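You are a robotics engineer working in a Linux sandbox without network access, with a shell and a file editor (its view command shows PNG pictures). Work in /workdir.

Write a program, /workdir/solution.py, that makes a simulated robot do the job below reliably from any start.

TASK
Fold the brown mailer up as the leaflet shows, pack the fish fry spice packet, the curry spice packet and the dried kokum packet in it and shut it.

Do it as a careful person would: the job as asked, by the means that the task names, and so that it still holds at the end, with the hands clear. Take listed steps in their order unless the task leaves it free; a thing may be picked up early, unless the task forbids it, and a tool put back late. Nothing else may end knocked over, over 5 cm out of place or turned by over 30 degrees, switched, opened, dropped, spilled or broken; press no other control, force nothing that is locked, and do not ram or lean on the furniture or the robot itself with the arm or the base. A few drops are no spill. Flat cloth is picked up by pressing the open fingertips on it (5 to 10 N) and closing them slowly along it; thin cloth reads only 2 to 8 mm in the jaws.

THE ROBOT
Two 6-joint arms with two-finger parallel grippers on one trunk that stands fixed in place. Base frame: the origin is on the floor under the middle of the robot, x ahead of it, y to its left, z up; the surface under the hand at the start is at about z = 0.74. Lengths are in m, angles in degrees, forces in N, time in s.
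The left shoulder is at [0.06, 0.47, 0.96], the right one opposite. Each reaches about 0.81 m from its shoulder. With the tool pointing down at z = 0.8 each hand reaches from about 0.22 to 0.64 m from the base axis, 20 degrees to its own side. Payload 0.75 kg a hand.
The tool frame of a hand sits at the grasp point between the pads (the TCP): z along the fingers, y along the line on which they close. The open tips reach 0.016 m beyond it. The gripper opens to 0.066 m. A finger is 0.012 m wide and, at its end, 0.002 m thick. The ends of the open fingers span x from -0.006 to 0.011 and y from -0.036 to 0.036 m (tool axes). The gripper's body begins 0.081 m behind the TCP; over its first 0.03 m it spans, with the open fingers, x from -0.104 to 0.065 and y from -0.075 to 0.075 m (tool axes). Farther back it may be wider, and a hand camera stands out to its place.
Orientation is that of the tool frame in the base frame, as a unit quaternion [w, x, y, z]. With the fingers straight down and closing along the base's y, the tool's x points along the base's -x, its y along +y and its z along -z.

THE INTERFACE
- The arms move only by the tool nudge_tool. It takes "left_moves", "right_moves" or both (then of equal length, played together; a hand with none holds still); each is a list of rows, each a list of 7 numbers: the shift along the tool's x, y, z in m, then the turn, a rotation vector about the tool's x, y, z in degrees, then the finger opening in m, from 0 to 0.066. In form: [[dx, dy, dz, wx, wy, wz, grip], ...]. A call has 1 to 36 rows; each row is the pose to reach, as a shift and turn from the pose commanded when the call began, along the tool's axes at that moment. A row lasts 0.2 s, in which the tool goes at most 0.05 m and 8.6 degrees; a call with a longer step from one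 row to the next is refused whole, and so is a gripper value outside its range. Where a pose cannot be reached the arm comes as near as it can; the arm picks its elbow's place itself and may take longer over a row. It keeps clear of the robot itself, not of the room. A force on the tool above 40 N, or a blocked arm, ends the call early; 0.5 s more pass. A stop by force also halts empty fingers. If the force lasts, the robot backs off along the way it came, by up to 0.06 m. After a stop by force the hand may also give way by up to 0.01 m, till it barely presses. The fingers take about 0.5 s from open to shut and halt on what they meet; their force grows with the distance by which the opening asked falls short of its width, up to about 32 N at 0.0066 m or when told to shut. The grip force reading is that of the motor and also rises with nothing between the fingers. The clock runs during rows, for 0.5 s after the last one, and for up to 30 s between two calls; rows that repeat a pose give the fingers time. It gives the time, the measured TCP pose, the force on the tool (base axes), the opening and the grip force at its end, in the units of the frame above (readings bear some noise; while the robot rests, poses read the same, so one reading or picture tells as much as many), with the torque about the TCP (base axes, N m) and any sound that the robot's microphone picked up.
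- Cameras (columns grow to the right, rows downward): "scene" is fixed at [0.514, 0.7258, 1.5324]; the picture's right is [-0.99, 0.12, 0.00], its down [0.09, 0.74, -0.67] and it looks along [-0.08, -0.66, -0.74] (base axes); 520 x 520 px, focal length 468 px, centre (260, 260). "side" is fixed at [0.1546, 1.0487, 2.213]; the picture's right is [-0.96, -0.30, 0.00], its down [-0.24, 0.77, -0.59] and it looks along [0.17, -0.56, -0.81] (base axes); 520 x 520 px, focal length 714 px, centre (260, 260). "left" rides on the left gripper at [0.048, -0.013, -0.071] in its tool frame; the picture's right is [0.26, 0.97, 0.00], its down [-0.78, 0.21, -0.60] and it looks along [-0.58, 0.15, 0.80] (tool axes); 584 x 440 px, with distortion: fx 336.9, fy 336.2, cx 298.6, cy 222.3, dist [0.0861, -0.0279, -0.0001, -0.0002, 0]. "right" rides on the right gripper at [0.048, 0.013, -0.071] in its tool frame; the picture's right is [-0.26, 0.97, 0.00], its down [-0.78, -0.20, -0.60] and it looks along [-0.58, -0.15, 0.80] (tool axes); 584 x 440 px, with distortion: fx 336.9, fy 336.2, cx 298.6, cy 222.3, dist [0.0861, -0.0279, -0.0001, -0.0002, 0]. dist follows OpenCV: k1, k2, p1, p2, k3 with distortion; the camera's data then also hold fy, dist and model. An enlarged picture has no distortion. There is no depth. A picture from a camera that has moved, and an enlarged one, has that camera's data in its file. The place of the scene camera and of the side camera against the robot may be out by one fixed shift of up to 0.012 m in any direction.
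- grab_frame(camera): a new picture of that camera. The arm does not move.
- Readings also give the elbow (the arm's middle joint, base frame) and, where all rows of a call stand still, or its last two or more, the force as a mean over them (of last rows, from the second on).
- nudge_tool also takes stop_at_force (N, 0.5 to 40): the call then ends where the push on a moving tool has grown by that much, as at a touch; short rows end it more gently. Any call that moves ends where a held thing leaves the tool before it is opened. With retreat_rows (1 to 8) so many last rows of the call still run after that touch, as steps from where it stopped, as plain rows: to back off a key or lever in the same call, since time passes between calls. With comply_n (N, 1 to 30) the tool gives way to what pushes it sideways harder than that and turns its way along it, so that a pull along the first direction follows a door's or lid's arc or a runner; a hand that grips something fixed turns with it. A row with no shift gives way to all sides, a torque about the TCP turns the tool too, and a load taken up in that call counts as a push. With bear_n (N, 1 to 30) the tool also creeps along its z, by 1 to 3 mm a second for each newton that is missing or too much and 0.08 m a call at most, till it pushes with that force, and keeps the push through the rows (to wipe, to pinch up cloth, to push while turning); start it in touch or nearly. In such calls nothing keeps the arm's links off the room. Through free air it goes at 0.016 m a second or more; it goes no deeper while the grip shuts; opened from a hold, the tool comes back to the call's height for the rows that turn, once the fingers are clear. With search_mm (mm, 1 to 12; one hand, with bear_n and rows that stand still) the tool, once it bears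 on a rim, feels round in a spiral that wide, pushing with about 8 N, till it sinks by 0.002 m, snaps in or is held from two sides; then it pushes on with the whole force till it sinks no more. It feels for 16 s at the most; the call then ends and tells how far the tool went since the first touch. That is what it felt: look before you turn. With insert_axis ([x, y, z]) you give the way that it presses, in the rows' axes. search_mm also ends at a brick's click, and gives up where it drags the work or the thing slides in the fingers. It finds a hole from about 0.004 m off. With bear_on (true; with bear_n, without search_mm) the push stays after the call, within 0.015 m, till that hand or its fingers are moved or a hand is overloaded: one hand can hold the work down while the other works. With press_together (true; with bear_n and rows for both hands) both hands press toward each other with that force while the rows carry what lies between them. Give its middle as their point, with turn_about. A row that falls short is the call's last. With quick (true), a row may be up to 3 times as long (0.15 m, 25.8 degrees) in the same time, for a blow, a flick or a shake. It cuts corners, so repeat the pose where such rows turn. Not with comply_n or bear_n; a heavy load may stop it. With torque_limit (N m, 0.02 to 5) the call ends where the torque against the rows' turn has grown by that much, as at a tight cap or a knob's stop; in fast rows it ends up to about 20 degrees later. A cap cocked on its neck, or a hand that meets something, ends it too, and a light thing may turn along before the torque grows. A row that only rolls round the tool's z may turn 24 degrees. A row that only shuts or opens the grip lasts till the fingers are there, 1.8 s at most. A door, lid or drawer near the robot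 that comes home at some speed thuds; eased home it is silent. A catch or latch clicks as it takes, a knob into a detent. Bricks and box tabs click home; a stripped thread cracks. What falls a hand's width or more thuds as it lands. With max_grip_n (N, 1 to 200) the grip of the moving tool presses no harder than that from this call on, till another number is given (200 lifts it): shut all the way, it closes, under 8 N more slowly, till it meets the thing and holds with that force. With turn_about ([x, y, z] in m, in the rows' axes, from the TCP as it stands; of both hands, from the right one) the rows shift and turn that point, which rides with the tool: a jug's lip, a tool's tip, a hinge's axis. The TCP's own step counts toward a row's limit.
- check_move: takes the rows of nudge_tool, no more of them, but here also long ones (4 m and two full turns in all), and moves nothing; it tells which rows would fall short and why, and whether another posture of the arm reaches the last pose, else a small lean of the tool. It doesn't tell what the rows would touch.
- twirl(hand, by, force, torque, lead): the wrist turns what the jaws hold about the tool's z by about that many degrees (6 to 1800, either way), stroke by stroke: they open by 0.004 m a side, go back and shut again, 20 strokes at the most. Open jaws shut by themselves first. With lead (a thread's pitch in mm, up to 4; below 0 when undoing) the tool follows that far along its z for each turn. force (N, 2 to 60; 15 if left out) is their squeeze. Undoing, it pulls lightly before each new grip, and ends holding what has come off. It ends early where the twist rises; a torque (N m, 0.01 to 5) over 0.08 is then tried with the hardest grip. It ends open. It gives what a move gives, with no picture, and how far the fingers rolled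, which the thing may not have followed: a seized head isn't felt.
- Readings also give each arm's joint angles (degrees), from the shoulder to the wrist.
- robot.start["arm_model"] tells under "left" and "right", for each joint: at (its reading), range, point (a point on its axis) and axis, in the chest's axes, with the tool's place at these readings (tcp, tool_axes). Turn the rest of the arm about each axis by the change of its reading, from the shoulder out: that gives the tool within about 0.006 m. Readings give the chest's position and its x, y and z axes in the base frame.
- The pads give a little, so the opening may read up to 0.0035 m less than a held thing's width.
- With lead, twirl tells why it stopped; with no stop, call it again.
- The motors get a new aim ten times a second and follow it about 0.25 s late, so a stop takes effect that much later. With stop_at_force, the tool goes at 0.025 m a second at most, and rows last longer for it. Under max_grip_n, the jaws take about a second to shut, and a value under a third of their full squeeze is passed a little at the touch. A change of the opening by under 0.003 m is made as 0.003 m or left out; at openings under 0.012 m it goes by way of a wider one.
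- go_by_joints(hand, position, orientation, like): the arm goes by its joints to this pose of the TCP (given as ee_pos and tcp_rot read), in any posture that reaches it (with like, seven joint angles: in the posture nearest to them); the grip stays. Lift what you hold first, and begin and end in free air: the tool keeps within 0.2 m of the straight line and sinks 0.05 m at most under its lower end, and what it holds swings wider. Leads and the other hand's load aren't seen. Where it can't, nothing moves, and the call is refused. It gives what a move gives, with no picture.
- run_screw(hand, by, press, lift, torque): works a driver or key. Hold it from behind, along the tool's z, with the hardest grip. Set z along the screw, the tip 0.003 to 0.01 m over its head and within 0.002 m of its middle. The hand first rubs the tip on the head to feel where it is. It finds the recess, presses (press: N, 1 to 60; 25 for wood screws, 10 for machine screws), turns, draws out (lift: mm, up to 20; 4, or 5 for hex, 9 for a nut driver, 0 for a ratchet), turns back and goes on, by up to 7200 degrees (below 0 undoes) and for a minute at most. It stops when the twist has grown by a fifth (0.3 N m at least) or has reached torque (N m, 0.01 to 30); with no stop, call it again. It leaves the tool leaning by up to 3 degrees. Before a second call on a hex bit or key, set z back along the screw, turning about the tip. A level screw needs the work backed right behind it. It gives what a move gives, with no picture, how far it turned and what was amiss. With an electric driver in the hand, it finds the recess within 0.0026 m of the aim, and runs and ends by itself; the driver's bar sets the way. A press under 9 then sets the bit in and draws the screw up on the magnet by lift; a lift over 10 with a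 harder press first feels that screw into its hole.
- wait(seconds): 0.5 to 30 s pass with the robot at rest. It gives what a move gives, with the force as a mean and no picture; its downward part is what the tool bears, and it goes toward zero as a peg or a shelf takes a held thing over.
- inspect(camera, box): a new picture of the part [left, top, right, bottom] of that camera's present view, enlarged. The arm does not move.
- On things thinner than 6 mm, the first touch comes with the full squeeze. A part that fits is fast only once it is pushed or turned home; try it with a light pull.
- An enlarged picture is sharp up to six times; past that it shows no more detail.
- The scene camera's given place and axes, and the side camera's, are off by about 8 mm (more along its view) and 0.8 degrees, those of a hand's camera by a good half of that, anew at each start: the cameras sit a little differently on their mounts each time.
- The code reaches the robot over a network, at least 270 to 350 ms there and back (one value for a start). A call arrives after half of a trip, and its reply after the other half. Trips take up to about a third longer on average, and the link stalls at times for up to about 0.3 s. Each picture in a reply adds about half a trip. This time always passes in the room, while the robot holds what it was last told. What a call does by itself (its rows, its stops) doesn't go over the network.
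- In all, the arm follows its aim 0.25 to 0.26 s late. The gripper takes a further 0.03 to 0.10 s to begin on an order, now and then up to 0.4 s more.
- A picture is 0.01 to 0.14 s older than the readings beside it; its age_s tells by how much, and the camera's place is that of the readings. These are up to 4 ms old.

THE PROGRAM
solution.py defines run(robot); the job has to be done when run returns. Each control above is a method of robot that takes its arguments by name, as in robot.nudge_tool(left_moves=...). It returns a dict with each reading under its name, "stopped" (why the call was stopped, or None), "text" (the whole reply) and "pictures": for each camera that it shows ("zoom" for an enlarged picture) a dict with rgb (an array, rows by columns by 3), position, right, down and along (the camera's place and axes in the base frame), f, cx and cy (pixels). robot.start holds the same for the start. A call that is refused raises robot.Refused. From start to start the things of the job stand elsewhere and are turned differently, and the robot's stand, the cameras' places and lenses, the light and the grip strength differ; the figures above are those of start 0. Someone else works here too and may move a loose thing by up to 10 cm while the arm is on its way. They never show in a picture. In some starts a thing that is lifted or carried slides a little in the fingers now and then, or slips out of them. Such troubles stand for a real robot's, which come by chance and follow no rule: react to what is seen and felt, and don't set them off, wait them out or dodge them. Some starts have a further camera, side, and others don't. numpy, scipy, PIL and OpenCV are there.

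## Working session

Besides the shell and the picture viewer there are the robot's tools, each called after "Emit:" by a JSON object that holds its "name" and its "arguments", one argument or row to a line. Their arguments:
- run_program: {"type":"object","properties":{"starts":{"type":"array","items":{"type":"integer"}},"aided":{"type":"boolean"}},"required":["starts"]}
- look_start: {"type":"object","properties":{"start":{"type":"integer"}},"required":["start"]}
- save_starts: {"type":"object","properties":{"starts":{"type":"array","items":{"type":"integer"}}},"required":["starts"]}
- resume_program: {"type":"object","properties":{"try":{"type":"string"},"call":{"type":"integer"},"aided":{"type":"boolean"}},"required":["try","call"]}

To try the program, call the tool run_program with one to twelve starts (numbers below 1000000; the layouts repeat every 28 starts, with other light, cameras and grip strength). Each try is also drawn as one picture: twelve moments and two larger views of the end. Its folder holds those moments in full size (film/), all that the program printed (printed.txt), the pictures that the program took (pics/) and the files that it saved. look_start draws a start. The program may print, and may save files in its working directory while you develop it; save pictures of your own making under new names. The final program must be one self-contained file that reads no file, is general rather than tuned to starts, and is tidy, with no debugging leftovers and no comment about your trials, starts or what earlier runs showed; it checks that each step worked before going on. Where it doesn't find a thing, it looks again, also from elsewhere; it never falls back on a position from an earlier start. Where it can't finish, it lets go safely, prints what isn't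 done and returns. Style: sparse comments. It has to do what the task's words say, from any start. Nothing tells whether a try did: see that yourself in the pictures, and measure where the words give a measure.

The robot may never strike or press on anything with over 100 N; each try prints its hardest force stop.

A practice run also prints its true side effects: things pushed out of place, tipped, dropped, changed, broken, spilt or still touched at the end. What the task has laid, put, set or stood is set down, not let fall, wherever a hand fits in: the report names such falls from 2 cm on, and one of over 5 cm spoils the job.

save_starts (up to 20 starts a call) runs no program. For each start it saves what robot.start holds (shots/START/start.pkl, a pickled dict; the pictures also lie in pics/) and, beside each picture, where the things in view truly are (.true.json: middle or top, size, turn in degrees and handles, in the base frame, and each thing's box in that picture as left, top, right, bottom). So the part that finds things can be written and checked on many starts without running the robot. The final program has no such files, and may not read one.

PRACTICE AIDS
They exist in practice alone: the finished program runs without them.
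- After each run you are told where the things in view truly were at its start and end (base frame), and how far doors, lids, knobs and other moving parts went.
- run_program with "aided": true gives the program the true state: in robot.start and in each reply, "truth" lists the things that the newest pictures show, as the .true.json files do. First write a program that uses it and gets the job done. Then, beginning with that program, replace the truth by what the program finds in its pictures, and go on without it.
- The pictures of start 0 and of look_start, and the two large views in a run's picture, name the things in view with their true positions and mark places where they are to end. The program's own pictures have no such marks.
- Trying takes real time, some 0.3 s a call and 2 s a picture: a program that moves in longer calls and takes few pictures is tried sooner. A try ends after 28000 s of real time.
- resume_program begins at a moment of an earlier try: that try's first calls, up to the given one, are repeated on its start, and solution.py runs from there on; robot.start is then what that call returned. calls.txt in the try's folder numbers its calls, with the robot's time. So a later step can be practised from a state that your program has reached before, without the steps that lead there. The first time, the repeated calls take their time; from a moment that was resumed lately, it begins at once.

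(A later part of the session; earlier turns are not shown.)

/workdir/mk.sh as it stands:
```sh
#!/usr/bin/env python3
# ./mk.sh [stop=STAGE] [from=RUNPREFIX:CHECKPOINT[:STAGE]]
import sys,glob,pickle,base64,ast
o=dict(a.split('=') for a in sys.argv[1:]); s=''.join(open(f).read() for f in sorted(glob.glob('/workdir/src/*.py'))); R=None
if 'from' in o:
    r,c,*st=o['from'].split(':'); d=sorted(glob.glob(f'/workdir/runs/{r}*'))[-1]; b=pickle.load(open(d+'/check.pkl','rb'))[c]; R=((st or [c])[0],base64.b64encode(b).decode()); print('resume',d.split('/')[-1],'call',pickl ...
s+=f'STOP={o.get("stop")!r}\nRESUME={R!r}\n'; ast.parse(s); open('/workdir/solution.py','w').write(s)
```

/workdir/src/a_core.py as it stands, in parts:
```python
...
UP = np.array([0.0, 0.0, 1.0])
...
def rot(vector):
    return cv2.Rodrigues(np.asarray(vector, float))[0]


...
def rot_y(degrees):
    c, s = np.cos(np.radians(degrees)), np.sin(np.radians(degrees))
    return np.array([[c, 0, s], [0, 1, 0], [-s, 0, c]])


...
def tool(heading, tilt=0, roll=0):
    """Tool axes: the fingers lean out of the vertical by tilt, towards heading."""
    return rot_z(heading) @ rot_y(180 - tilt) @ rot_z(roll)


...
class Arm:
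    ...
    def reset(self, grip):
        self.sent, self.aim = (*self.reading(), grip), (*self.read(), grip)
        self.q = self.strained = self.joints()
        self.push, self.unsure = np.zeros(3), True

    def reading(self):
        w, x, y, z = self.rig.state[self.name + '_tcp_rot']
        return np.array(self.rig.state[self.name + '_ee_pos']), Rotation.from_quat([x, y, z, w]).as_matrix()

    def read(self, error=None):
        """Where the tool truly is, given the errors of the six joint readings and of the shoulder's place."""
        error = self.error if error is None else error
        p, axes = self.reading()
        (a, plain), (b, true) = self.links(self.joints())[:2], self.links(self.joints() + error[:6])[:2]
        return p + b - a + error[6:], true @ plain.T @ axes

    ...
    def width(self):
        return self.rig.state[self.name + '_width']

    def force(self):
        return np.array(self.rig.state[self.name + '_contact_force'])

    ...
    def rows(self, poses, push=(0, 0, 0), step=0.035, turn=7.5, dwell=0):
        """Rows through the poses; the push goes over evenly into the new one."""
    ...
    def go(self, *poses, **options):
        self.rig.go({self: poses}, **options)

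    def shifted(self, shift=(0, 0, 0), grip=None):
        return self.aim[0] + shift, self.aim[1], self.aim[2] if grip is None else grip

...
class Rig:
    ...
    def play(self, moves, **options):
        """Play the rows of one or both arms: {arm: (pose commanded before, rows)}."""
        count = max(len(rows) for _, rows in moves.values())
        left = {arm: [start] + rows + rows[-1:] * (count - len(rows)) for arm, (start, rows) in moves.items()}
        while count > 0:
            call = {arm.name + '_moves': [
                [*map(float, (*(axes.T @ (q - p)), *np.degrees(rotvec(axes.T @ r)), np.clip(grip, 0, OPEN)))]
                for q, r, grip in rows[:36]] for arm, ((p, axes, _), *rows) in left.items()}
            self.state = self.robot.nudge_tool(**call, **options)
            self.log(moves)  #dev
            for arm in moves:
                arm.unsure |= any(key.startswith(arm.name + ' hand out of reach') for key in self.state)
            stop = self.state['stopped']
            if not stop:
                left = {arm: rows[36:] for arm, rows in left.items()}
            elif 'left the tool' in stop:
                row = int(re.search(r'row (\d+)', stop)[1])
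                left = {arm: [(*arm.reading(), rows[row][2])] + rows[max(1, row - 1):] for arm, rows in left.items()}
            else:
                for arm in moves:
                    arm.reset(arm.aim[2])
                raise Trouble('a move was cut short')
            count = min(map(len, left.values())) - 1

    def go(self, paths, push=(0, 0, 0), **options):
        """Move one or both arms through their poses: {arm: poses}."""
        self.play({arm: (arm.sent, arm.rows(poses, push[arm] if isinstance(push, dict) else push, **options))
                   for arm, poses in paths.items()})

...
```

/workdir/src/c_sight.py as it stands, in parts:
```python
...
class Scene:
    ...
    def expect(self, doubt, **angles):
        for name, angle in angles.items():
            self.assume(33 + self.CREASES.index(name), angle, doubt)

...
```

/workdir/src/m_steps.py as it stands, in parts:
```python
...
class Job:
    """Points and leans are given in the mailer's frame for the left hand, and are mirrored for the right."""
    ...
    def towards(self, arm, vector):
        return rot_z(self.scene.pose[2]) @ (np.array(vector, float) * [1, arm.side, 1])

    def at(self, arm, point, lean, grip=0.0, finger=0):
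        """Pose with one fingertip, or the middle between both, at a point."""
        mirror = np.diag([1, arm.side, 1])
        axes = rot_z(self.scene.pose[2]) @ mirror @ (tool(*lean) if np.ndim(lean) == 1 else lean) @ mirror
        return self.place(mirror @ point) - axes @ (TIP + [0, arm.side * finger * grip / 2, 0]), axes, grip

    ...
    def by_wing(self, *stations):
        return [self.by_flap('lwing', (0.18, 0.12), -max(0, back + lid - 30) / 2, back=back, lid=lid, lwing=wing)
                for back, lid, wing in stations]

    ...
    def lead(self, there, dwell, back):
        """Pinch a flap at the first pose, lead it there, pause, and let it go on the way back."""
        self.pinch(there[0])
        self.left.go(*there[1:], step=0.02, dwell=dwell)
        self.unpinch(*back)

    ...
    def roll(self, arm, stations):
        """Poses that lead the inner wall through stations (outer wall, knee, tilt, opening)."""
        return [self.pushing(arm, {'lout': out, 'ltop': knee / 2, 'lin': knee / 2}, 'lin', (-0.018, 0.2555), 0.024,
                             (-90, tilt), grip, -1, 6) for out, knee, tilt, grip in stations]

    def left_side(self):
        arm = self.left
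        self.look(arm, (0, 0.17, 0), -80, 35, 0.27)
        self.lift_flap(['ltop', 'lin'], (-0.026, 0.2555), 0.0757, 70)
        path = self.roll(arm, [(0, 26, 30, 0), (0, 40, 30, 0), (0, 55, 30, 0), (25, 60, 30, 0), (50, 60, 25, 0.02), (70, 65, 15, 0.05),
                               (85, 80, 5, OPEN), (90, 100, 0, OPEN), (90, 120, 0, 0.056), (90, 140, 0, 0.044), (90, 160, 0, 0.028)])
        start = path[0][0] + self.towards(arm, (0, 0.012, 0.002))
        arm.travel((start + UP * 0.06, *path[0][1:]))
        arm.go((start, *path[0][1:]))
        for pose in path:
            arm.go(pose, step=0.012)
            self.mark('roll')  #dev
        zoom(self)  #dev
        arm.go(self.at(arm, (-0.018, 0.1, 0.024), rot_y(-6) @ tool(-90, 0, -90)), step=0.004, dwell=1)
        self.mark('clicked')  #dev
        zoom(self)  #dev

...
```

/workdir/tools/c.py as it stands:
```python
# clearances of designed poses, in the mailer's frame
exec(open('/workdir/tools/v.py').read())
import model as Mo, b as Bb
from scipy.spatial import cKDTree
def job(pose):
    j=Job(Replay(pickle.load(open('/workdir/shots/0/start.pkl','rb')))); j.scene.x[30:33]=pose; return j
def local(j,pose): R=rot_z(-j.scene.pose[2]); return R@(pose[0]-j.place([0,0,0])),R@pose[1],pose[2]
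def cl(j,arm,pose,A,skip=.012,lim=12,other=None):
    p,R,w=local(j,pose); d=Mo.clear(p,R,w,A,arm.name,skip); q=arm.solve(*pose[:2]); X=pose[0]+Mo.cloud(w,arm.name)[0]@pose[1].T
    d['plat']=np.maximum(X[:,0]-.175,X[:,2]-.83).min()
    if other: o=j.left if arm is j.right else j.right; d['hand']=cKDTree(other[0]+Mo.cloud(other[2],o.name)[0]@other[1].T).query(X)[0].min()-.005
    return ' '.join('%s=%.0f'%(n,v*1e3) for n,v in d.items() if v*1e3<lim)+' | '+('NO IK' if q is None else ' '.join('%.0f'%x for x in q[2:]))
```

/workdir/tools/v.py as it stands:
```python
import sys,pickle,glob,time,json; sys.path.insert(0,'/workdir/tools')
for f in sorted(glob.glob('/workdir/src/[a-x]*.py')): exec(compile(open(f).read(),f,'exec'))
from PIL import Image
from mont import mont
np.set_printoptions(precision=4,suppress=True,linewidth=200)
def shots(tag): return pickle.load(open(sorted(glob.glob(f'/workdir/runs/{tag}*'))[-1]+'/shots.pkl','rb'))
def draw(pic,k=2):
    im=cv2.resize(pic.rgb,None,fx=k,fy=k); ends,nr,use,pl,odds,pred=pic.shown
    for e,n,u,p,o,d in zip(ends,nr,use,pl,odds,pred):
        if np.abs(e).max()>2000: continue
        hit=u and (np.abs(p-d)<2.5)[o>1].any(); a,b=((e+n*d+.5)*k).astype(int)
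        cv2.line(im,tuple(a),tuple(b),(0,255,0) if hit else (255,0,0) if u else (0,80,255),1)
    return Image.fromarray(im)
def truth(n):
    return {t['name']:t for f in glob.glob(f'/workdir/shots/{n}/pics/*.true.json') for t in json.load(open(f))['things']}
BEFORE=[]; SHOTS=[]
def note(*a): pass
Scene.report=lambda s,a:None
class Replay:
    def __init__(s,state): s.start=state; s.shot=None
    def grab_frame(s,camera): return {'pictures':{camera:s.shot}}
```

```bash
cd /workdir; python3 - <<'EOF'
p='src/a_core.py'; s=open(p).read()
old=s[s.index("            elif 'left the tool' in stop:"):s.index("            else:\n                for arm in moves:")]
new='''            elif 'left the tool' in stop:
                row = int(re.search(r'row (\\d+)', stop)[1])
                left = {arm: left[arm][max(1, row - 1):] if arm in left else [arm.sent] * (count + 2 - max(2, row))
                        for arm in (self.left, self.right)}
                left = {arm: [(*arm.reading(), rows[0][2])] + rows for arm, rows in left.items()}
'''
s=s.replace(old,new).replace('''                for arm in moves:
                    arm.reset(arm.aim[2])''','''                for arm in (self.left, self.right):
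                    arm.reset(arm.aim[2])''')
open(p,'w').write(s)
EOF
cat > src/x_exp.py <<'EOF'
def pre(self):
    now = self.scene.angles
    self.lead(self.by_wing((now['back'], now['lid'], -3), (90, -15, 0), (92, 0, 0), (92, 16, 0)), 2, self.by_wing((89, 3, -5)))
    self.mark('lid')
    self.scene.expect(4, back=87, lid=3)
    self.left_side()
def exp(self):
    a, r = self.left, self.right
    def deep(z, g, y=0.1): return self.at(a, (-0.018, y, z), rot_y(-6) @ tool(-90, 0, -90), g)
    def m(t, a=a): self.mark('%s %s F %s w %.1f' % (t, ((a.read()[0] - a.aim[0]) * 1e3).round(), a.force().round(), (a.width() - a.aim[2]) * 1e3))
    def clamp(tilt, dz, reach=0.013):
        y, z = 0.0956 - reach * np.sin(np.radians(tilt - 5)), 0.0781 - reach * np.cos(np.radians(tilt - 5))
        return self.at(a, (-0.018, y, z + dz), rot_y(-6) @ tool(-90, tilt, -90), (0.1042 - y) / np.cos(np.radians(tilt)), -1)
    a.go(a.shifted(grip=0.016), dwell=0.4); m('16')
    a.go(deep(0.045, 0.016))
    self.rig.play({a: (a.sent, a.rows([deep(0.045, 0)], dwell=1))}, max_grip_n=6); m('shut')
    a.go(deep(0.03, 0), push=-UP * 12, step=0.002); m('drag')
    self.rig.play({a: (a.sent, a.rows([a.shifted(grip=0.016)], dwell=0.4))}, max_grip_n=200)
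    a.go(deep(0.05, 0.016, 0.098), clamp(20, 0.003, 0.022))
    for T in (42,):
        a.go(clamp(T, 0.005), step=0.01); m('tilted %d' % T)
        for n, dz in ((6, 0), (12, -0.003), (17, -0.006), (21, -0.008)):
            a.go(clamp(T, dz), push=self.towards(a, (0, -0.1, -1)) * n, step=0.002, dwell=0.4); m(n)
        a.go(clamp(T, 0.005), step=0.003)
    a.go(clamp(20, 0.003, 0.022), deep(0.045, 0.016, 0.098)); m('back')
    self.rig.play({a: (a.sent, a.rows([deep(0.045, 0)], dwell=1))}, max_grip_n=6); m('shut')
    a.go(deep(0.03, 0), push=-UP * 12, step=0.002); m('drag')
    a.go(a.shifted(grip=0.05), dwell=0.6); self.mark('50')
Job.STAGES += (pre, exp,)
EOF
./mk.sh from=032:left_side:pre
```

```text
resume 032_start23 call 130
```

Emit:
{"name": "resume_program", "arguments": {
  "try": "032_start23",
  "call": 130,
  "aided": true
}}

```text
start 23: the program ran to its end; ended at 288 s after 28 calls; force stops 1, the hardest at 43 N; side effects: spice mailer front is still touched; spice mailer left inner is still touched; spice mailer flap is still touched; picture: runs/048_start23/film.png
truly, at the start (base frame, m): brown mailer middle [0.397, 0.313, 0.741], turned -111.0 degrees; fish fry spice packet middle [0.327, -0.259, 0.752], turned 6.0 degrees; brown mailer inside top [0.4, 0.312, 0.743], turned -111.0 degrees; curry spice packet middle [0.322, -0.164, 0.752], turned -1.0 degrees; dried kokum packet middle [0.317, -0.069, 0.752], turned 5.0 degrees; narrow parcel tray middle [0.322, -0.164, 0.745], turned 3.0 degrees; brown mailer right front ear middle [0.272, 0.23, 0.741], turned to -0.0 degrees (shut 90.0, open 0.0); brown mailer right outer wall middle [0.347, 0.183, 0.741], turned to -0.0 degrees (shut 90.0, open 0.0); brown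 mailer right inner wall middle [0.319, 0.109, 0.741], turned to 0.0 degrees (shut 90.0, open 0.0); brown mailer front wall middle [0.315, 0.345, 0.741], turned to -0.0 degrees (shut 90.0, open 0.0); brown mailer right wall top middle [0.332, 0.145, 0.741], turned to 0.0 degrees (shut 90.0, open 0.0); brown mailer right back ear middle [0.434, 0.168, 0.741], turned to 0.0 degrees (shut 90.0, open 0.0); brown mailer back wall middle [0.479, 0.282, 0.741], turned to -0.0 degrees (shut 90.0, open 0.0); brown mailer left front ear middle [0.359, 0.459, 0.741], turned to -0.0 degrees (shut 90.0, open 0.0); brown mailer right lid wing middle [0.516, 0.141, 0.741], turned to 0.0 degrees (shut 90.0, open 0.0); brown mailer left outer wall middle [0.446, 0.444, 0.741], turned to -0.0 degrees (shut 90.0, open 0.0)
truly, at the end (base frame, m): brown mailer middle [0.401, 0.236, 0.741], turned -102.0 degrees; fish fry spice packet middle [0.322, -0.27, 0.752], turned 5.0 degrees; brown mailer inside top [0.405, 0.235, 0.743], turned -102.0 degrees; curry spice packet middle [0.319, -0.175, 0.752], turned -2.0 degrees; dried kokum packet middle [0.315, -0.08, 0.752], turned 4.0 degrees; brown mailer left inner wall middle [0.42, 0.325, 0.813], turned to 107.6 degrees (shut 90.0, open 0.0); brown mailer left wall top middle [0.427, 0.359, 0.815], turned to 8.1 degrees (shut 90.0, open 0.0); brown mailer left front ear middle [0.393, 0.338, 0.777], turned to 93.9 degrees (shut 90.0, open 0.0); brown mailer left outer wall middle [0.425, 0.348, 0.776], turned to 72.4 degrees (shut 90.0, open 0.0); brown mailer front wall middle [0.351, 0.246, 0.778], turned to 89.9 degrees (shut 90.0, open 0.0); brown mailer left back ear middle [0.451, 0.324, 0.777], turned to 98.5 degrees (shut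 90.0, open 0.0); brown mailer right front ear middle [0.324, 0.126, 0.777], turned to -3.4 degrees (shut 90.0, open 0.0); brown mailer left lid wing middle [0.481, 0.34, 0.863], turned to -2.7 degrees (shut 90.0, open 0.0); brown mailer back wall middle [0.453, 0.225, 0.778], turned to 87.5 degrees (shut 90.0, open 0.0); brown mailer right outer wall middle [0.372, 0.099, 0.742], turned to 0.2 degrees (shut 90.0, open 0.0); brown mailer lid middle [0.455, 0.224, 0.864], turned to 2.2 degrees (shut 90.0, open 0.0)
truly, parts that move: brown mailer right front ear turns from 90 (shut) to 0 (open) degrees: -0 at the start, -15.5 to 0.2 on the way, -3.4 at the end; brown mailer right outer wall turns from 90 (shut) to 0 (open) degrees: -0 at the start, -0 to 2.4 on the way, 0.2 at the end; brown mailer right inner wall turns from 90 (shut) to 0 (open) degrees: 0 at the start, -0.9 to 0.1 on the way, -0.3 at the end; brown mailer front wall turns from 90 (shut) to 0 (open) degrees: -0 at the start, -0 to 140 on the way, 89.9 at the end; brown mailer right wall top turns from 90 (shut) to 0 (open) degrees: 0 at the start, 0 to 0.9 on the way, 0.7 at the end; brown mailer right back ear turns from 90 (shut) to 0 (open) degrees: 0 at the start, -18 to 0 on the way, -17.9 at the end; brown mailer back wall turns from 90 (shut) to 0 (open) degrees: -0 at the start, -0 to 92.9 on the way, 87.5 at the end; brown mailer left front ear turns from 90 (shut) to 0 (open) degrees: -0 at the start, -12.5 to 172 on the way, 93.9 at the end
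FAILED Trouble('a move was cut short')
```

```bash
cd /workdir; ./nt | sed 's/rbe=.*//' | cut -c1-170 | grep -v ' roll '; ./lg | grep -v '^##' | grep -i -E 'sound|click|heard|stopped' | cut -c1-200
```

```text
== 048_start23
130 239s >> pre
133 pinched 1.9 | 397 239 0 -10/0 back=82 front=90 lbe=95 lfe=94 lid=-32 lwing=-2 
134 farthest | 398 239 -1 -10/0 back=93 front=90 lbe=95 lfe=94 lid=14 
137 lid | 398 239 -1 -10/0 back=88 front=90 lbe=95 lfe=94 lid=2 lwing=-3 
139 look l 107 3 -2 .9 front=90(90) back=88(88) tuck=-4? lfe=95(94) lbe=49(95)? lwing=-4 rfe=-6(-3) 
144 pried -7.0/.1 -.1/.4 52.1/67.1 | 398 239 0 -10/0 back=88 front=90 lbe=95 lfe=94 lid=2 lin=58 lout=3 ltop=13 lwing=-3 rfe=-3
147 look l 35/39 2 2 .7 front=91(90) back=88(88) tuck=-4? lfe=94(94) lbe=39(95) lin=25(26)? lwing=-4? rfe=-6(-3)? 
FAILED Trouble('a move was cut short') [('pre', 992), ('left_side', 979), ('go', 184), ('go', 250), ('play', 245)]
158 288s l [406 339 828] [10 11 17] F [-4 1 7] w55.4 stopped in row 2 (left hand): the force on the tool passed its limit at 43 N (the readings are from after the stop); the commanded pose is now the 
```

```bash
cd /workdir; ./lg | tail -n 22 | sed 's/rbe=.*//' | cut -c1-190; ls runs/048*/film; python3 - <<'EOF'
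from PIL import Image; import glob
d=sorted(glob.glob('/workdir/runs/048*'))[-1]; im=Image.open(d+'/film.png'); im.crop((0,400,1280,1000)).save('/workdir/view/m1.png')
EOF
```

```text
146 271s l [353 558 842] [-1 1 1] F [2 2 -2] w65.9 | 398 239 0 -10/0 back=88 front=90 lbe=95 lfe=94 lid=2 lin=26 
## 147 look l 35/39 2 2 .7 front=91(90) back=88(88) tuck=-4? lfe=94(94) lbe=39(95) lin=25(26)? lwing=-4? rfe=-6(-3)? 
148 273s l [425 508 826] [-1 1 2] F [-2 -1 0] w0.0 | 398 239 0 -10/0 back=88 front=90 lfe=94 lid=2 lin=26 
149 274s l [427 508 765] [1 1 1] F [-1 0 2] w0.0 | 398 239 -1 -10/0 back=88 front=90 lfe=94 lid=2 lin=26 
150 276s l [424 496 762] [0 1 0] F [3 2 -2] w0.0 | 398 239 0 -10/0 back=88 front=90 lfe=94 lid=2 lin=26 
## 150 roll | 398 239 0 -10/0 back=88 front=90 lfe=94 lid=2 lin=26 
151 277s l [422 488 778] [-1 2 0] F [4 2 -2] w0.0 | 398 239 0 -10/0 back=88 front=90 lfe=94 lid=2 lin=32 ltop=3 
## 151 roll | 398 239 0 -10/0 back=88 front=90 lfe=94 lid=2 lin=32 ltop=3 
152 278s l [419 475 793] [-1 3 1] F [3 2 -2] w0.0 | 398 239 -1 -10/0 back=88 front=90 lfe=94 lid=2 lin=44 ltop=8 
## 152 roll | 398 239 -1 -10/0 back=88 front=90 lfe=94 lid=2 lin=44 ltop=8 
153 280s l [414 434 838] [0 3 -1] F [3 1 -2] w0.0 | 398 239 0 -10/0 back=88 front=90 lbe=95 lfe=94 lid=2 lin=53 lout=20 ltop=12 lwing=-3 rfe=-3
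## 153 roll | 398 239 0 -10/0 back=88 front=90 lbe=95 lfe=94 lid=2 lin=53 lout=20 ltop=12 lwing=-3 rfe=-3
154 282s l [409 398 860] [0 2 1] F [3 1 -1] w19.5 | 398 239 -1 -10/0 back=88 front=90 lbe=95 lfe=94 lid=2 lin=55 lout=44 ltop=13 lwing=-3 rfe=-3
## 154 roll | 398 239 -1 -10/0 back=88 front=90 lbe=95 lfe=94 lid=2 lin=55 lout=44 ltop=13 lwing=-3 rfe=-3
155 283s l [404 367 860] [0 1 -1] F [2 0 0] w50.2 | 398 239 -1 -10/0 back=88 front=90 lbe=95 lfe=94 lid=2 lin=63 lout=63 ltop=13 lwing=-3 rfe=-3
## 155 roll | 398 239 -1 -10/0 back=88 front=90 lbe=95 lfe=94 lid=2 lin=63 lout=63 ltop=13 lwing=-3 rfe=-3
156 285s l [400 340 848] [1 1 1] F [-2 3 2] w65.6 | 398 239 -1 -10/0 back=88 front=90 lbe=95 lfe=94 lid=2 lin=75 lout=79 ltop=13 lwing=-3 rfe=-3
## 156 roll | 398 239 -1 -10/0 back=88 front=90 lbe=95 lfe=94 lid=2 lin=75 lout=79 ltop=13 lwing=-3 rfe=-3
157 286s l [404 341 831] [7 13 3] F [1 6 2] w65.6 | 400 237 0 -11/0 back=87 front=90 lbe=95 lfe=94 lid=2 lin=99 lout=74 ltop=13 lwing=-3 rfe=-3
## 157 roll | 400 237 0 -11/0 back=87 front=90 lbe=95 lfe=94 lid=2 lin=99 lout=74 ltop=13 lwing=-3 rfe=-3
158 288s l [406 339 828] [10 11 17] F [-4 1 7] w55.4 stopped in row 2 (left hand): the force on the tool passed its limit at 43 N (the readings are from after the stop); the commanded pose i
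## FAILED Trouble('a move was cut short') [('pre', 992), ('left_side', 979), ('go', 184), ('go', 250), ('play', 245)]
00_134s.png
01_142s.png
02_158s.png
03_168s.png
04_178s.png
05_192s.png
06_216s.png
07_229s.png
08_242s.png
09_257s.png
10_286s.png
11_288s.png
```

View /workdir/view/m1.png

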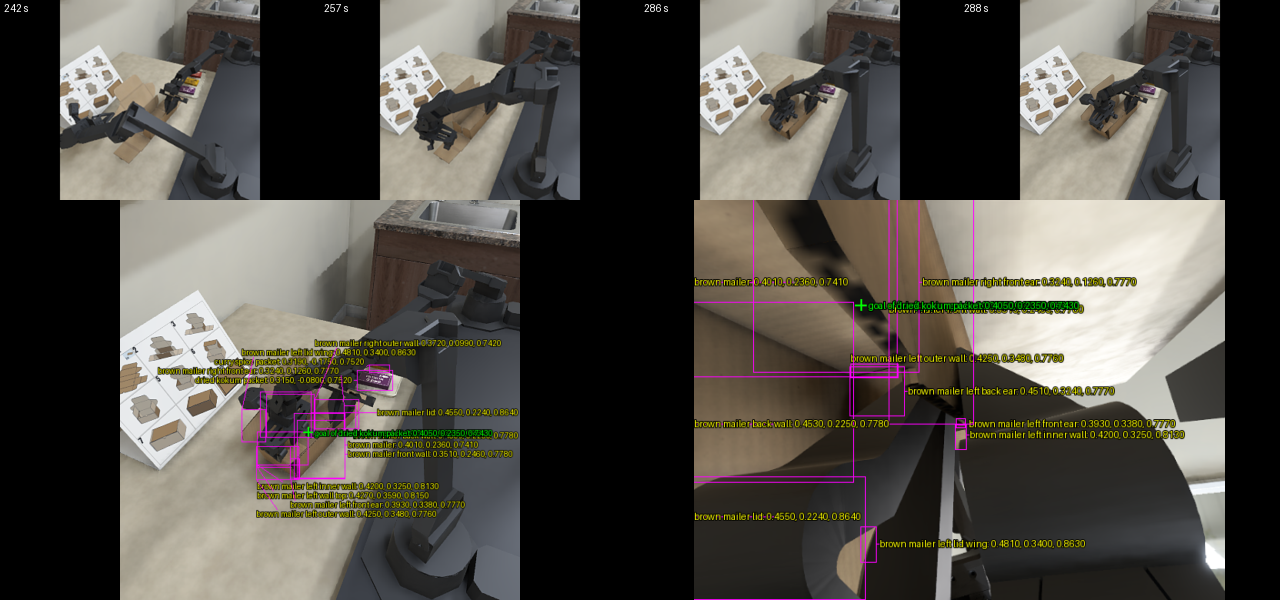

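```bash
cd /workdir; sed -i 's/(-90, tilt), grip, -1, 6) for out/(-90, tilt), grip, -1, ASIDE) for out/; s/rot_y(-6) @ tool(-90, 0, -90)), step=0.004, dwell=1)/rot_y(-ASIDE) @ tool(-90, 0, -90)), step=0.004, dwell=1)/' src/m_steps.py; sed -i 's/rot_y(-6)/rot_y(-ASIDE)/g; s/(-0.018, y, z/(-0.012, y, z/g' src/x_exp.py; echo 'ASIDE=20' >> src/x_exp.py; ./mk.sh from=032:left_side:pre; cat tools/model.py | head -60
```

```text
resume 032_start23 call 130
import sys; sys.path.insert(0,'/workdir/tools')
from b import *
from PIL import Image, ImageDraw
def _panels():
    P={'base':(None,None,None,[(-.0515,-.103),(.0515,-.103),(.0515,.103),(-.0515,.103)])}
    rect=lambda x0,x1,y0,y1:[(x0,y0),(x1,y0),(x1,y1),(x0,y1)]
    P['front']=('base',(-.0515,0),(0,1),rect(-.125,-.0515,-.1,.1))
    P['back']=('base',(.0515,0),(0,-1),rect(.0515,.125,-.1,.1))
    P['lid']=('back',(.125,0),(0,-1),rect(.125,.224,-.0924,.0924))
    P['tuck']=('lid',(.224,0),(0,-1),[(.224,-.088),(.272,-.088),(.286,-.082),(.292,-.068),(.292,.068),(.286,.082),(.272,.088),(.224,.088)])
    for n,s in (('l',1),('r',-1)):
        m=lambda Q,k=1:[(k*x,s*y) for x,y in Q]
        ear=[(.0545,.1),(.1225,.1),(.1225,.12),(.105,.148),(.0545,.148)]
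        P[n+'fe']=('front',(0,s*.1),(s,0),m(ear,-1)); P[n+'be']=('back',(0,s*.1),(s,0),m(ear))
        P[n+'out']=('base',(0,s*.1032),(s,0),m(rect(-.053,.053,.1032,.1763)))
        P[n+'top']=(n+'out',(0,s*.1763),(s,0),m(rect(-.049,.049,.1763,.1833)))
        P[n+'in']=(n+'top',(0,s*.1833),(s,0),m([(-.049,.1833),(.049,.1833),(.0465,.2555),(-.0465,.2555)]))
        P[n+'wing']=('lid',(0,s*.0924),(s,0),m([(.127,.0924),(.217,.0924),(.194,.156),(.17,.155),(.143,.126)]))
    return P
PANELS=_panels()
def frames(A):
    F={}
    for n,(par,piv,ax,poly) in PANELS.items():
        if par is None: F[n]=(np.eye(3),np.array([0,0,.0015])); continue
        R,t=F[par]; Q=Rv(np.radians(A.get(n,0))*np.array([*ax,0.])); p=np.array([*piv,0.])
        F[n]=(R@Q,t+R@(p-Q@p))
    return F
def _hp(poly):
    V=np.array(poly); E=np.roll(V,-1,0)-V; N=np.c_[E[:,1],-E[:,0]]; N/=np.linalg.norm(N,axis=1)[:,None]
    if (N@(V.mean(0))-(N*V).sum(1)).max()>0: N=-N
    return N,(N*V).sum(1)
HP={n:_hp(p[3]) for n,p in PANELS.items()}
def pdist(X,F,n):
    R,t=F[n]; L=(X-t)@R; N,c=HP[n]; d=(L[...,:2]@N.T-c).max(-1); z=np.abs(L[...,2])-.0015
    return np.where((d<0)&(z<0),np.maximum(d,z),np.hypot(np.maximum(d,0),np.maximum(z,0)))
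def _box(x,y,z,h):
    ax=[np.linspace(a,b,int(np.ceil((b-a)/h))+1) for a,b in(x,y,z)]; G=np.stack(np.meshgrid(*ax,indexing='ij'),-1).reshape(-1,3)
    on=sum((G[:,i]==ax[i][0])|(G[:,i]==ax[i][-1]) for i in range(3))
    return G[on>=2]
def cloud(w,hand='left',h=.005):
    P=[];S=[]
    for s in np.arange(0,.0971,h*.8):
        x0,x1=-.006-.316*min(s,.076),.006+.276*min(s,.076); y0,y1=w/2+.052*s,w/2+.002+.36*min(s,.065)
        for k in(1,-1):
            for x in(x0,(x0+x1)/2,x1):
                for y in(y0,y1): P.append([x,k*y,.016-s]); S.append(s)
    cy=-.013*SIDE[hand]
    B=np.vstack([_box((-.025,.025),(-.075,.075),(-.107,-.081),h),_box((-.04,.03),(-.035,.035),(-.14,-.107),h*1.5),_box((-.108,-.06),(-.022,.022),(-.14,-.09),h),_box((-.06,-.03),(-.022,.022),(-.14,-.11),h*1.5),_box((.04,.065),(cy-.018,cy+.018),(-.097,-.071),h),_box((-.03,.03),(-.035,.035),(-.225,-.14),h*2)])
    return np.vstack([P,B]),np.r_[S,np.full(len(B),.1)]
def clear(p,R,w,A,hand='left',skip=.012,only=None):
    C,S=cloud(w,hand); X=p+C@R.T; F=frames(A); X=X[S>=skip]
    d={n:pdist(X,F,n).min() for n in PANELS}; d['table']=X[:,2].min()
    return d
def show(scenes,out='/workdir/view/m1.png',views=((0,0),(90,0),(0,90)),px=220,k=520,c=(0,0,.1)):
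    im=Image.new('RGB',(px*len(scenes),px*len(views)),'white'); D=ImageDraw.Draw(im)
    for i,(A,hands,*lab) in enumerate(scenes):
        F=frames(A)
        for j,(az,el) in enumerate(views):
            V=Rz(az)@Ry(el); f=lambda X:[(i*px+px/2-k*q[1],j*px+px/2-k*q[2]) for q in (np.atleast_2d(X)-c)@V]
            for n,pp in PANELS.items():
```

Emit:
{"name": "resume_program", "arguments": {
  "try": "032_start23",
  "call": 130,
  "aided": true
}}

```text
start 23: the program ran to its end; ended at 313 s after 44 calls; force stops 1, the hardest at 41 N; side effects: spice mailer front is still touched; spice mailer left side is still touched; spice mailer left inner is still touched; picture: runs/049_start23/film.png
truly, at the start (base frame, m): brown mailer middle [0.397, 0.313, 0.741], turned -111.0 degrees; fish fry spice packet middle [0.327, -0.259, 0.752], turned 6.0 degrees; brown mailer inside top [0.4, 0.312, 0.743], turned -111.0 degrees; curry spice packet middle [0.322, -0.164, 0.752], turned -1.0 degrees; dried kokum packet middle [0.317, -0.069, 0.752], turned 5.0 degrees; narrow parcel tray middle [0.322, -0.164, 0.745], turned 3.0 degrees; brown mailer right front ear middle [0.272, 0.23, 0.741], turned to -0.0 degrees (shut 90.0, open 0.0); brown mailer right outer wall middle [0.347, 0.183, 0.741], turned to -0.0 degrees (shut 90.0, open 0.0); brown mailer right inner wall middle [0.319, 0.109, 0.741], turned to 0.0 degrees (shut 90.0, open 0.0); brown mailer front wall middle [0.315, 0.345, 0.741], turned to -0.0 degrees (shut 90.0, open 0.0); brown mailer right wall top middle [0.332, 0.145, 0.741], turned to 0.0 degrees (shut 90.0, open 0.0); brown mailer right back ear middle [0.434, 0.168, 0.741], turned to 0.0 degrees (shut 90.0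, open 0.0); brown mailer back wall middle [0.479, 0.282, 0.741], turned to -0.0 degrees (shut 90.0, open 0.0); brown mailer left front ear middle [0.359, 0.459, 0.741], turned to -0.0 degrees (shut 90.0, open 0.0); brown mailer right lid wing middle [0.516, 0.141, 0.741], turned to 0.0 degrees (shut 90.0, open 0.0); brown mailer left outer wall middle [0.446, 0.444, 0.741], turned to -0.0 degrees (shut 90.0, open 0.0)
truly, at the end (base frame, m): brown mailer middle [0.4, 0.238, 0.741], turned -101.0 degrees; fish fry spice packet middle [0.324, -0.267, 0.752], turned 5.0 degrees; brown mailer inside top [0.404, 0.237, 0.743], turned -101.0 degrees; curry spice packet middle [0.32, -0.172, 0.752], turned -2.0 degrees; dried kokum packet middle [0.317, -0.077, 0.752], turned 4.0 degrees; brown mailer left wall top middle [0.419, 0.339, 0.817], turned to 43.0 degrees (shut 90.0, open 0.0); brown mailer left inner wall middle [0.415, 0.32, 0.789], turned to 108.5 degrees (shut 90.0, open 0.0); brown mailer left outer wall middle [0.419, 0.341, 0.778], turned to 88.3 degrees (shut 90.0, open 0.0); brown mailer left front ear middle [0.389, 0.342, 0.777], turned to 89.3 degrees (shut 90.0, open 0.0); brown mailer left back ear middle [0.449, 0.331, 0.778], turned to 89.2 degrees (shut 90.0, open 0.0); brown mailer front wall middle [0.348, 0.248, 0.778], turned to 88.9 degrees (shut 90.0, open 0.0); brown mailer right front ear middle [0.324, 0.127, 0.776], turned to -3.4 degrees (shut 90.0, open 0.0); brown mailer left lid wing middle [0.482, 0.344, 0.863], turned to -2.7 degrees (shut 90.0, open 0.0); brown mailer back wall middle [0.453, 0.228, 0.778], turned to 85.7 degrees (shut 90.0, open 0.0); brown mailer right outer wall middle [0.374, 0.1, 0.742], turned to 0.6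 degrees (shut 90.0, open 0.0); brown mailer lid middle [0.459, 0.227, 0.864], turned to 0.6 degrees (shut 90.0, open 0.0)
truly, parts that move: brown mailer right front ear turns from 90 (shut) to 0 (open) degrees: -0 at the start, -3.4 to -0 on the way, -3.4 at the end; brown mailer right outer wall turns from 90 (shut) to 0 (open) degrees: -0 at the start, -0 to 0.6 on the way, 0.6 at the end; brown mailer right inner wall turns from 90 (shut) to 0 (open) degrees: 0 at the start, 0 to 0 on the way, 0 at the end; brown mailer front wall turns from 90 (shut) to 0 (open) degrees: -0 at the start, -0 to 91.1 on the way, 88.9 at the end; brown mailer right wall top turns from 90 (shut) to 0 (open) degrees: 0 at the start, 0 to 0.8 on the way, 0.7 at the end; brown mailer right back ear turns from 90 (shut) to 0 (open) degrees: 0 at the start, -17.9 to 0 on the way, -17.9 at the end; brown mailer back wall turns from 90 (shut) to 0 (open) degrees: -0 at the start, -0 to 92.9 on the way, 85.7 at the end; brown mailer left front ear turns from 90 (shut) to 0 (open) degrees: -0 at the start, -0 to 93.5 on the way, 89.3 at the end
FAILED Trouble('a move was cut short')
```

```bash
cd /workdir; ./nt | sed 's/lwing=.*//; s/rbe=.*//' | cut -c1-170 | tail -n 22; ./lg | grep -v '^##' | grep -i -E 'sound|click|heard|stopped' | cut -c1-200
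```

```text
147 look l 36/39 2 2 .7 front=90(90) back=88(88) tuck=-4(0)? lfe=93(94) lbe=39(95) lin=25(25)? 
150 roll | 398 239 0 -10/0 back=88 front=90 lfe=94 lid=2 lin=25 
151 roll | 398 239 -1 -10/0 back=88 front=90 lfe=94 lid=2 lin=31 ltop=4 
152 roll | 398 239 -1 -10/0 back=88 front=90 lbe=95 lfe=94 lid=2 lin=43 ltop=8 
153 roll | 398 239 0 -10/0 back=88 front=90 lbe=95 lfe=94 lid=2 lin=50 lout=22 ltop=12 
154 roll | 398 239 -1 -10/0 back=88 front=90 lbe=95 lfe=94 lid=2 lin=53 lout=44 ltop=13 
155 roll | 398 239 -1 -10/0 back=88 front=90 lbe=95 lfe=94 lid=2 lin=60 lout=65 ltop=14 
156 roll | 398 239 -1 -10/0 back=88 front=90 lbe=95 lfe=94 lid=2 lin=73 lout=82 ltop=14 
157 roll | 398 239 -1 -10/0 back=88 front=90 lbe=95 lfe=94 lid=2 lin=90 lout=88 ltop=14 
158 roll | 398 239 -1 -10/0 back=88 front=90 lbe=95 lfe=94 lid=2 lin=112 lout=86 ltop=13 
159 roll | 398 239 -1 -10/0 back=88 front=90 lbe=90 lfe=89 lid=2 lin=130 lout=89 ltop=12 
160 roll | 398 239 -1 -10/0 back=88 front=90 lbe=90 lfe=90 lid=2 lin=136 lout=90 ltop=21 
162 clicked | 398 239 0 -10/0 back=88 front=90 lbe=90 lfe=90 lin=124 lout=90 ltop=51 
163 293s >> exp
164 16 [2. -2. 6.] F [-2. -. 16.] w .0 | 398 239 0 -10/0 back=88 front=90 lbe=90 lfe=90 lin=123 lout=90 ltop=51 
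166 shut [-3. -3. .] F [-. -1. -1.] w 13.1 | 397 240 0 -9/0 back=88 front=90 lbe=90 lfe=90 lin=126 lout=90 ltop=45 
167 drag [-4. -1. -2.] F [. -2. 15.] w 9.6 | 397 240 0 -9/0 back=88 front=90 lbe=90 lfe=90 lin=122 lout=90 ltop=57 
170 tilted 42 [. 2. -1.] F [-3. 1. -1.] w .6 | 399 238 0 -10/0 back=86 front=89 lbe=89 lfe=89 lin=107 lout=86 ltop=29 
171 6 [. 1. 3.] F [-2. 2. 17.] w -2.3 | 399 238 -1 -10/0 back=86 front=89 lbe=89 lfe=89 lin=124 lout=89 ltop=24 
172 12 [1. 1. 6.] F [-5. 4. 28.] w -2.3 | 399 238 -1 -10/0 back=86 front=89 lbe=89 lfe=89 lin=125 lout=89 ltop=24 
173 17 [1. . 8.] F [-6. 3. 36.] w -1.9 | 399 238 -1 -10/0 back=86 front=89 lbe=89 lfe=89 lin=120 lout=89 ltop=30 
FAILED Trouble('a move was cut short') [('exp', 1009), ('go', 184), ('go', 250), ('play', 245)]
174 312s l [407 348 814] [1 0 9] F [-1 1 5] w21.8 stopped in row 3 (left hand): the force on the tool passed its limit at 41 N (the readings are from after the stop); the commanded pose is now the mea
```

```bash
cd /workdir; cat > src/x_exp.py <<'EOF'
ASIDE=16
def exp(self):
    a, r = self.left, self.right
    def deep(z, g, y=0.1): return self.at(a, (-0.012, y, z), rot_y(-ASIDE) @ tool(-90, 0, -90), g)
    def m(t, a=a): self.mark('%s %s F %s w %.1f' % (t, ((a.read()[0] - a.aim[0]) * 1e3).round(), a.force().round(), (a.width() - a.aim[2]) * 1e3))
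    def clamp(tilt, dz, reach=0.013, dy=0, aside=6):
        y, z = 0.0956 - reach * np.sin(np.radians(tilt - 5)), 0.0785 - reach * np.cos(np.radians(tilt - 5))
        return self.at(a, (-0.015, y + dy, z + dz), rot_y(-aside) @ tool(-90, tilt, -90), (0.106 - y) / np.cos(np.radians(tilt)), -1)
    a.go(a.shifted(grip=0.016), dwell=0.4); m('16')
    a.go(deep(0.024, 0, 0.098), dwell=1); m('shut')
    a.go(a.shifted(grip=0.016), dwell=0.4)
    a.go(deep(0.05, 0.018, 0.097), clamp(20, 0.006, 0.022, aside=16), clamp(45, 0.008, aside=10))
    T = 62
    a.go(clamp(T, 0.008), step=0.01); m('tilted %d' % T)
    for n, dz, dy in ((5, 0.001, 0), (10, -0.002, -0.001), (14, -0.004, -0.001), (17, -0.006, -0.001), (20, -0.007, -0.001), (23, -0.008, -0.001)):
        a.go(clamp(T, dz, dy=dy), push=self.towards(a, (0, -0.15, -1)) * n, step=0.002, dwell=0.4); m(n)
    for T in (52, 42, 32):
        a.go(clamp(T, -0.006, dy=-0.001), push=self.towards(a, (0, -0.1, -1)) * 18, step=0.002, turn=2, dwell=0.4); m('T %d' % T)
    a.go(clamp(T, 0.005), step=0.003)
    a.go(clamp(20, 0.003, 0.022, aside=16), deep(0.045, 0.016, 0.098)); m('back')
    self.rig.play({a: (a.sent, a.rows([deep(0.045, 0)], dwell=1))}, max_grip_n=6); m('shut')
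    a.go(deep(0.03, 0), push=-UP * 12, step=0.002); m('drag')
    a.go(a.shifted(grip=0.05), dwell=0.6); self.mark('50')
Job.STAGES += (exp,)
EOF
./mk.sh from=049:exp
```

```text
resume 049_start23 call 163
```

Emit:
{"name": "resume_program", "arguments": {
  "try": "049_start23",
  "call": 163,
  "aided": true
}}

```text
start 23: the program ran to its end; ended at 333 s after 20 calls; force stops 0; side effects: spice mailer front is still touched; spice mailer left inner is still touched; picture: runs/050_start23/film.png
truly, at the start (base frame, m): brown mailer middle [0.397, 0.313, 0.741], turned -111.0 degrees; fish fry spice packet middle [0.327, -0.259, 0.752], turned 6.0 degrees; brown mailer inside top [0.4, 0.312, 0.743], turned -111.0 degrees; curry spice packet middle [0.322, -0.164, 0.752], turned -1.0 degrees; dried kokum packet middle [0.317, -0.069, 0.752], turned 5.0 degrees; narrow parcel tray middle [0.322, -0.164, 0.745], turned 3.0 degrees; brown mailer right front ear middle [0.272, 0.23, 0.741], turned to -0.0 degrees (shut 90.0, open 0.0); brown mailer right outer wall middle [0.347, 0.183, 0.741], turned to -0.0 degrees (shut 90.0, open 0.0); brown mailer right inner wall middle [0.319, 0.109, 0.741], turned to 0.0 degrees (shut 90.0, open 0.0); brown mailer front wall middle [0.315, 0.345, 0.741], turned to -0.0 degrees (shut 90.0, open 0.0); brown mailer right wall top middle [0.332, 0.145, 0.741], turned to 0.0 degrees (shut 90.0, open 0.0); brown mailer right back ear middle [0.434, 0.168, 0.741], turned to 0.0 degrees (shut 90.0, open 0.0); brown mailer back wall middle [0.479, 0.282, 0.741], turned to -0.0 degrees (shut 90.0, open 0.0); brown mailer left front ear middle [0.359, 0.459, 0.741], turned to -0.0 degrees (shut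 90.0, open 0.0); brown mailer right lid wing middle [0.516, 0.141, 0.741], turned to 0.0 degrees (shut 90.0, open 0.0); brown mailer left outer wall middle [0.446, 0.444, 0.741], turned to -0.0 degrees (shut 90.0, open 0.0)
truly, at the end (base frame, m): brown mailer middle [0.398, 0.237, 0.741], turned -100.0 degrees; fish fry spice packet middle [0.323, -0.267, 0.752], turned 5.0 degrees; brown mailer inside top [0.402, 0.236, 0.743], turned -100.0 degrees; curry spice packet middle [0.32, -0.173, 0.752], turned -2.0 degrees; dried kokum packet middle [0.316, -0.078, 0.752], turned 4.0 degrees; brown mailer left outer wall middle [0.415, 0.34, 0.778], turned to 88.8 degrees (shut 90.0, open 0.0); brown mailer left inner wall middle [0.412, 0.321, 0.786], turned to 107.4 degrees (shut 90.0, open 0.0); brown mailer left front ear middle [0.386, 0.341, 0.777], turned to 89.4 degrees (shut 90.0, open 0.0); brown mailer left wall top middle [0.415, 0.338, 0.817], turned to 50.1 degrees (shut 90.0, open 0.0); brown mailer left back ear middle [0.446, 0.33, 0.778], turned to 89.3 degrees (shut 90.0, open 0.0); brown mailer front wall middle [0.346, 0.246, 0.778], turned to 89.3 degrees (shut 90.0, open 0.0); brown mailer right front ear middle [0.325, 0.125, 0.776], turned to -3.4 degrees (shut 90.0, open 0.0); brown mailer left lid wing middle [0.481, 0.343, 0.863], turned to -2.7 degrees (shut 90.0, open 0.0); brown mailer back wall middle [0.452, 0.228, 0.778], turned to 84.9 degrees (shut 90.0, open 0.0); brown mailer right outer wall middle [0.374, 0.099, 0.742], turned to 0.5 degrees (shut 90.0, open 0.0); brown mailer lid middle [0.46, 0.226, 0.864], turned to -0.6 degrees (shut 90.0, open 0.0)
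truly, parts that move: brown mailer right front ear turns from 90 (shut) to 0 (open) degrees: -0 at the start, -3.4 to -0 on the way, -3.4 at the end; brown mailer right outer wall turns from 90 (shut) to 0 (open) degrees: -0 at the start, -0 to 0.7 on the way, 0.5 at the end; brown mailer right inner wall turns from 90 (shut) to 0 (open) degrees: 0 at the start, 0 to 0 on the way, 0 at the end; brown mailer front wall turns from 90 (shut) to 0 (open) degrees: -0 at the start, -0 to 90.9 on the way, 89.3 at the end; brown mailer right wall top turns from 90 (shut) to 0 (open) degrees: 0 at the start, 0 to 0.8 on the way, 0.7 at the end; brown mailer right back ear turns from 90 (shut) to 0 (open) degrees: 0 at the start, -17.9 to 0 on the way, -17.9 at the end; brown mailer back wall turns from 90 (shut) to 0 (open) degrees: -0 at the start, -0 to 92.9 on the way, 84.9 at the end; brown mailer left front ear turns from 90 (shut) to 0 (open) degrees: -0 at the start, -0 to 93.5 on the way, 89.4 at the end
```

```bash
cd /workdir; ./nt | sed 's/lwing=.*//; s/rbe=.*//' | cut -c1-170 | tail -n 22; ./lg | grep -v '^##' | grep -i -E 'sound|click|heard|stopped' | cut -c1-200
```

```text
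== 050_start23
163 293s >> exp
164 16 [2. -3. 6.] F [-1. -1. 16.] w .0 | 398 239 0 -10/0 back=88 front=90 lbe=90 lfe=90 lin=123 lout=90 ltop=51 
165 shut [-. -. 5.] F [-11. 5. 19.] w 8.0 | 399 238 -1 -11/0 back=88 front=90 lbe=90 lfe=90 lin=120 lout=90 ltop=59 
168 tilted 62 [1. 3. 1.] F [-2. -. 1.] w -.3 | 398 239 -1 -10/0 back=87 front=90 lbe=89 lfe=89 lin=75 lout=82 ltop=31 
169 5 [. 1. -3.] F [-2. . 4.] w .0 | 398 239 -1 -10/0 back=87 front=90 lbe=89 lfe=89 lin=89 lout=82 ltop=36 
170 10 [. . -3.] F [-2. 2. 12.] w 2.0 | 398 239 -1 -10/0 back=87 front=90 lbe=89 lfe=89 lin=91 lout=85 ltop=41 
171 14 [-. -1. -3.] F [-2. 1. 19.] w 3.6 | 398 239 -1 -10/0 back=87 front=90 lbe=89 lfe=89 lin=82 lout=85 ltop=52 
172 17 [. -1. -2.] F [-4. 2. 24.] w 4.5 | 398 239 -1 -10/0 back=87 front=90 lbe=89 lfe=89 lin=76 lout=85 ltop=57 
173 20 [-. -2. -2.] F [-2. 2. 26.] w 5.5 | 398 239 -1 -10/0 back=87 front=90 lbe=89 lfe=89 lin=69 lout=86 ltop=65 
174 23 [-. -3. -3.] F [-4. 1. 30.] w 6.4 | 398 239 -1 -10/0 back=87 front=90 lbe=89 lfe=89 lin=63 lout=86 ltop=71 
175 T 52 [. -2. -5.] F [4. -2. 7.] w 4.8 | 398 239 0 -10/0 back=87 front=90 lbe=89 lfe=89 lin=76 lout=87 ltop=66 
176 T 42 [-1. -2. -5.] F [7. -4. 5.] w 3.7 | 398 239 0 -10/1 back=87 front=90 lbe=89 lfe=89 lin=88 lout=88 ltop=63 
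177 T 32 [-3. -1. -5.] F [5. -3. 3.] w 2.6 | 398 240 1 -9/2 back=87 front=90 lbe=89 lfe=89 lin=98 lout=89 ltop=62 
180 back [2. -4. 6.] F [-3. . 2.] w -.6 | 398 237 -1 -10/0 back=85 front=89 lbe=89 lfe=89 lin=114 lout=90 ltop=54 
181 shut [2. -4. 5.] F [-1. -1. .] w 9.0 | 398 237 -1 -10/0 back=85 front=89 lbe=90 lfe=90 lin=121 lout=90 ltop=57 
182 drag [3. -4. 7.] F [. -4. 16.] w 9.0 | 398 237 -1 -10/0 back=85 front=89 lbe=90 lfe=90 lin=118 lout=90 ltop=62 
183 50 | 398 237 -1 -10/0 back=85 front=89 lbe=89 lfe=89 lin=107 lout=89 ltop=50 
183 332s >> end
178 323s l [402 349 819] [-2 1 -1] F [-2 1 0] w18.6 stopped in row 4 (left hand): the held thing left the tool; the commanded pose is now the measured one stopped in row 4 (left hand): the held thing 
```

```bash
cd /workdir; cat > src/x_exp.py <<'EOF'
def fork(self, arm, upper, lower, splay):
    """Pose with one fingertip at upper and the other at lower; the fingers point outward by splay."""
    across = np.subtract(upper, lower)
    width = np.linalg.norm(across)
    y = across / width
    down = np.cross(y, [0, -1, 0]) if abs(y[1]) < 0.99 else -UP
    down /= np.linalg.norm(down)
    z = rot(-y * np.radians(splay)) @ down
    return self.at(arm, np.add(upper, lower) / 2, np.column_stack([np.cross(y, z), y, z]), width)
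Job.fork = fork
EOF
./mk.sh; cat > /tmp/t.py <<'EOF'
exec(open('/workdir/tools/c.py').read())
j=job((0.398,0.239,-10)); a=j.left; r=j.right
A=dict(back=87,front=90,lbe=90,lfe=90,lout=90,ltop=59,lin=121,lid=2,rbe=-18)
other=j.at(r,(-0.0515,0.04,0.056),(-90,45,0))
print(local(j,j.at(a,(-0.012,.1,.024),rot_y(-16)@tool(-90,0,-90)))[1].round(2))
for s in (26,-26):
    p=j.fork(a,(0.032,0.098,0.084),(-0.018,0.0905,0.056),s); print(local(j,p)[1].round(2)); print(cl(j,a,p,A,other=other,lim=25,skip=0))
EOF
python3 /tmp/t.py
```

```text
[[-0.96  0.    0.28]
 [ 0.    1.   -0.  ]
 [-0.28 -0.   -0.96]]
[[ 0.11  0.87  0.49]
 [ 0.89  0.13 -0.43]
 [-0.44  0.48 -0.76]]
front=3 back=22 lid=21 lfe=-1 lbe=9 lout=-1 ltop=-1 lin=-1 lwing=20 | NO IK
[[-0.32  0.87  0.39]
 [ 0.89  0.13  0.43]
 [ 0.33  0.48 -0.81]]
front=5 back=19 lid=13 tuck=13 lfe=5 lbe=10 lout=8 ltop=4 lin=2 lwing=18 hand=-1 | 122 -55 44 -3
```

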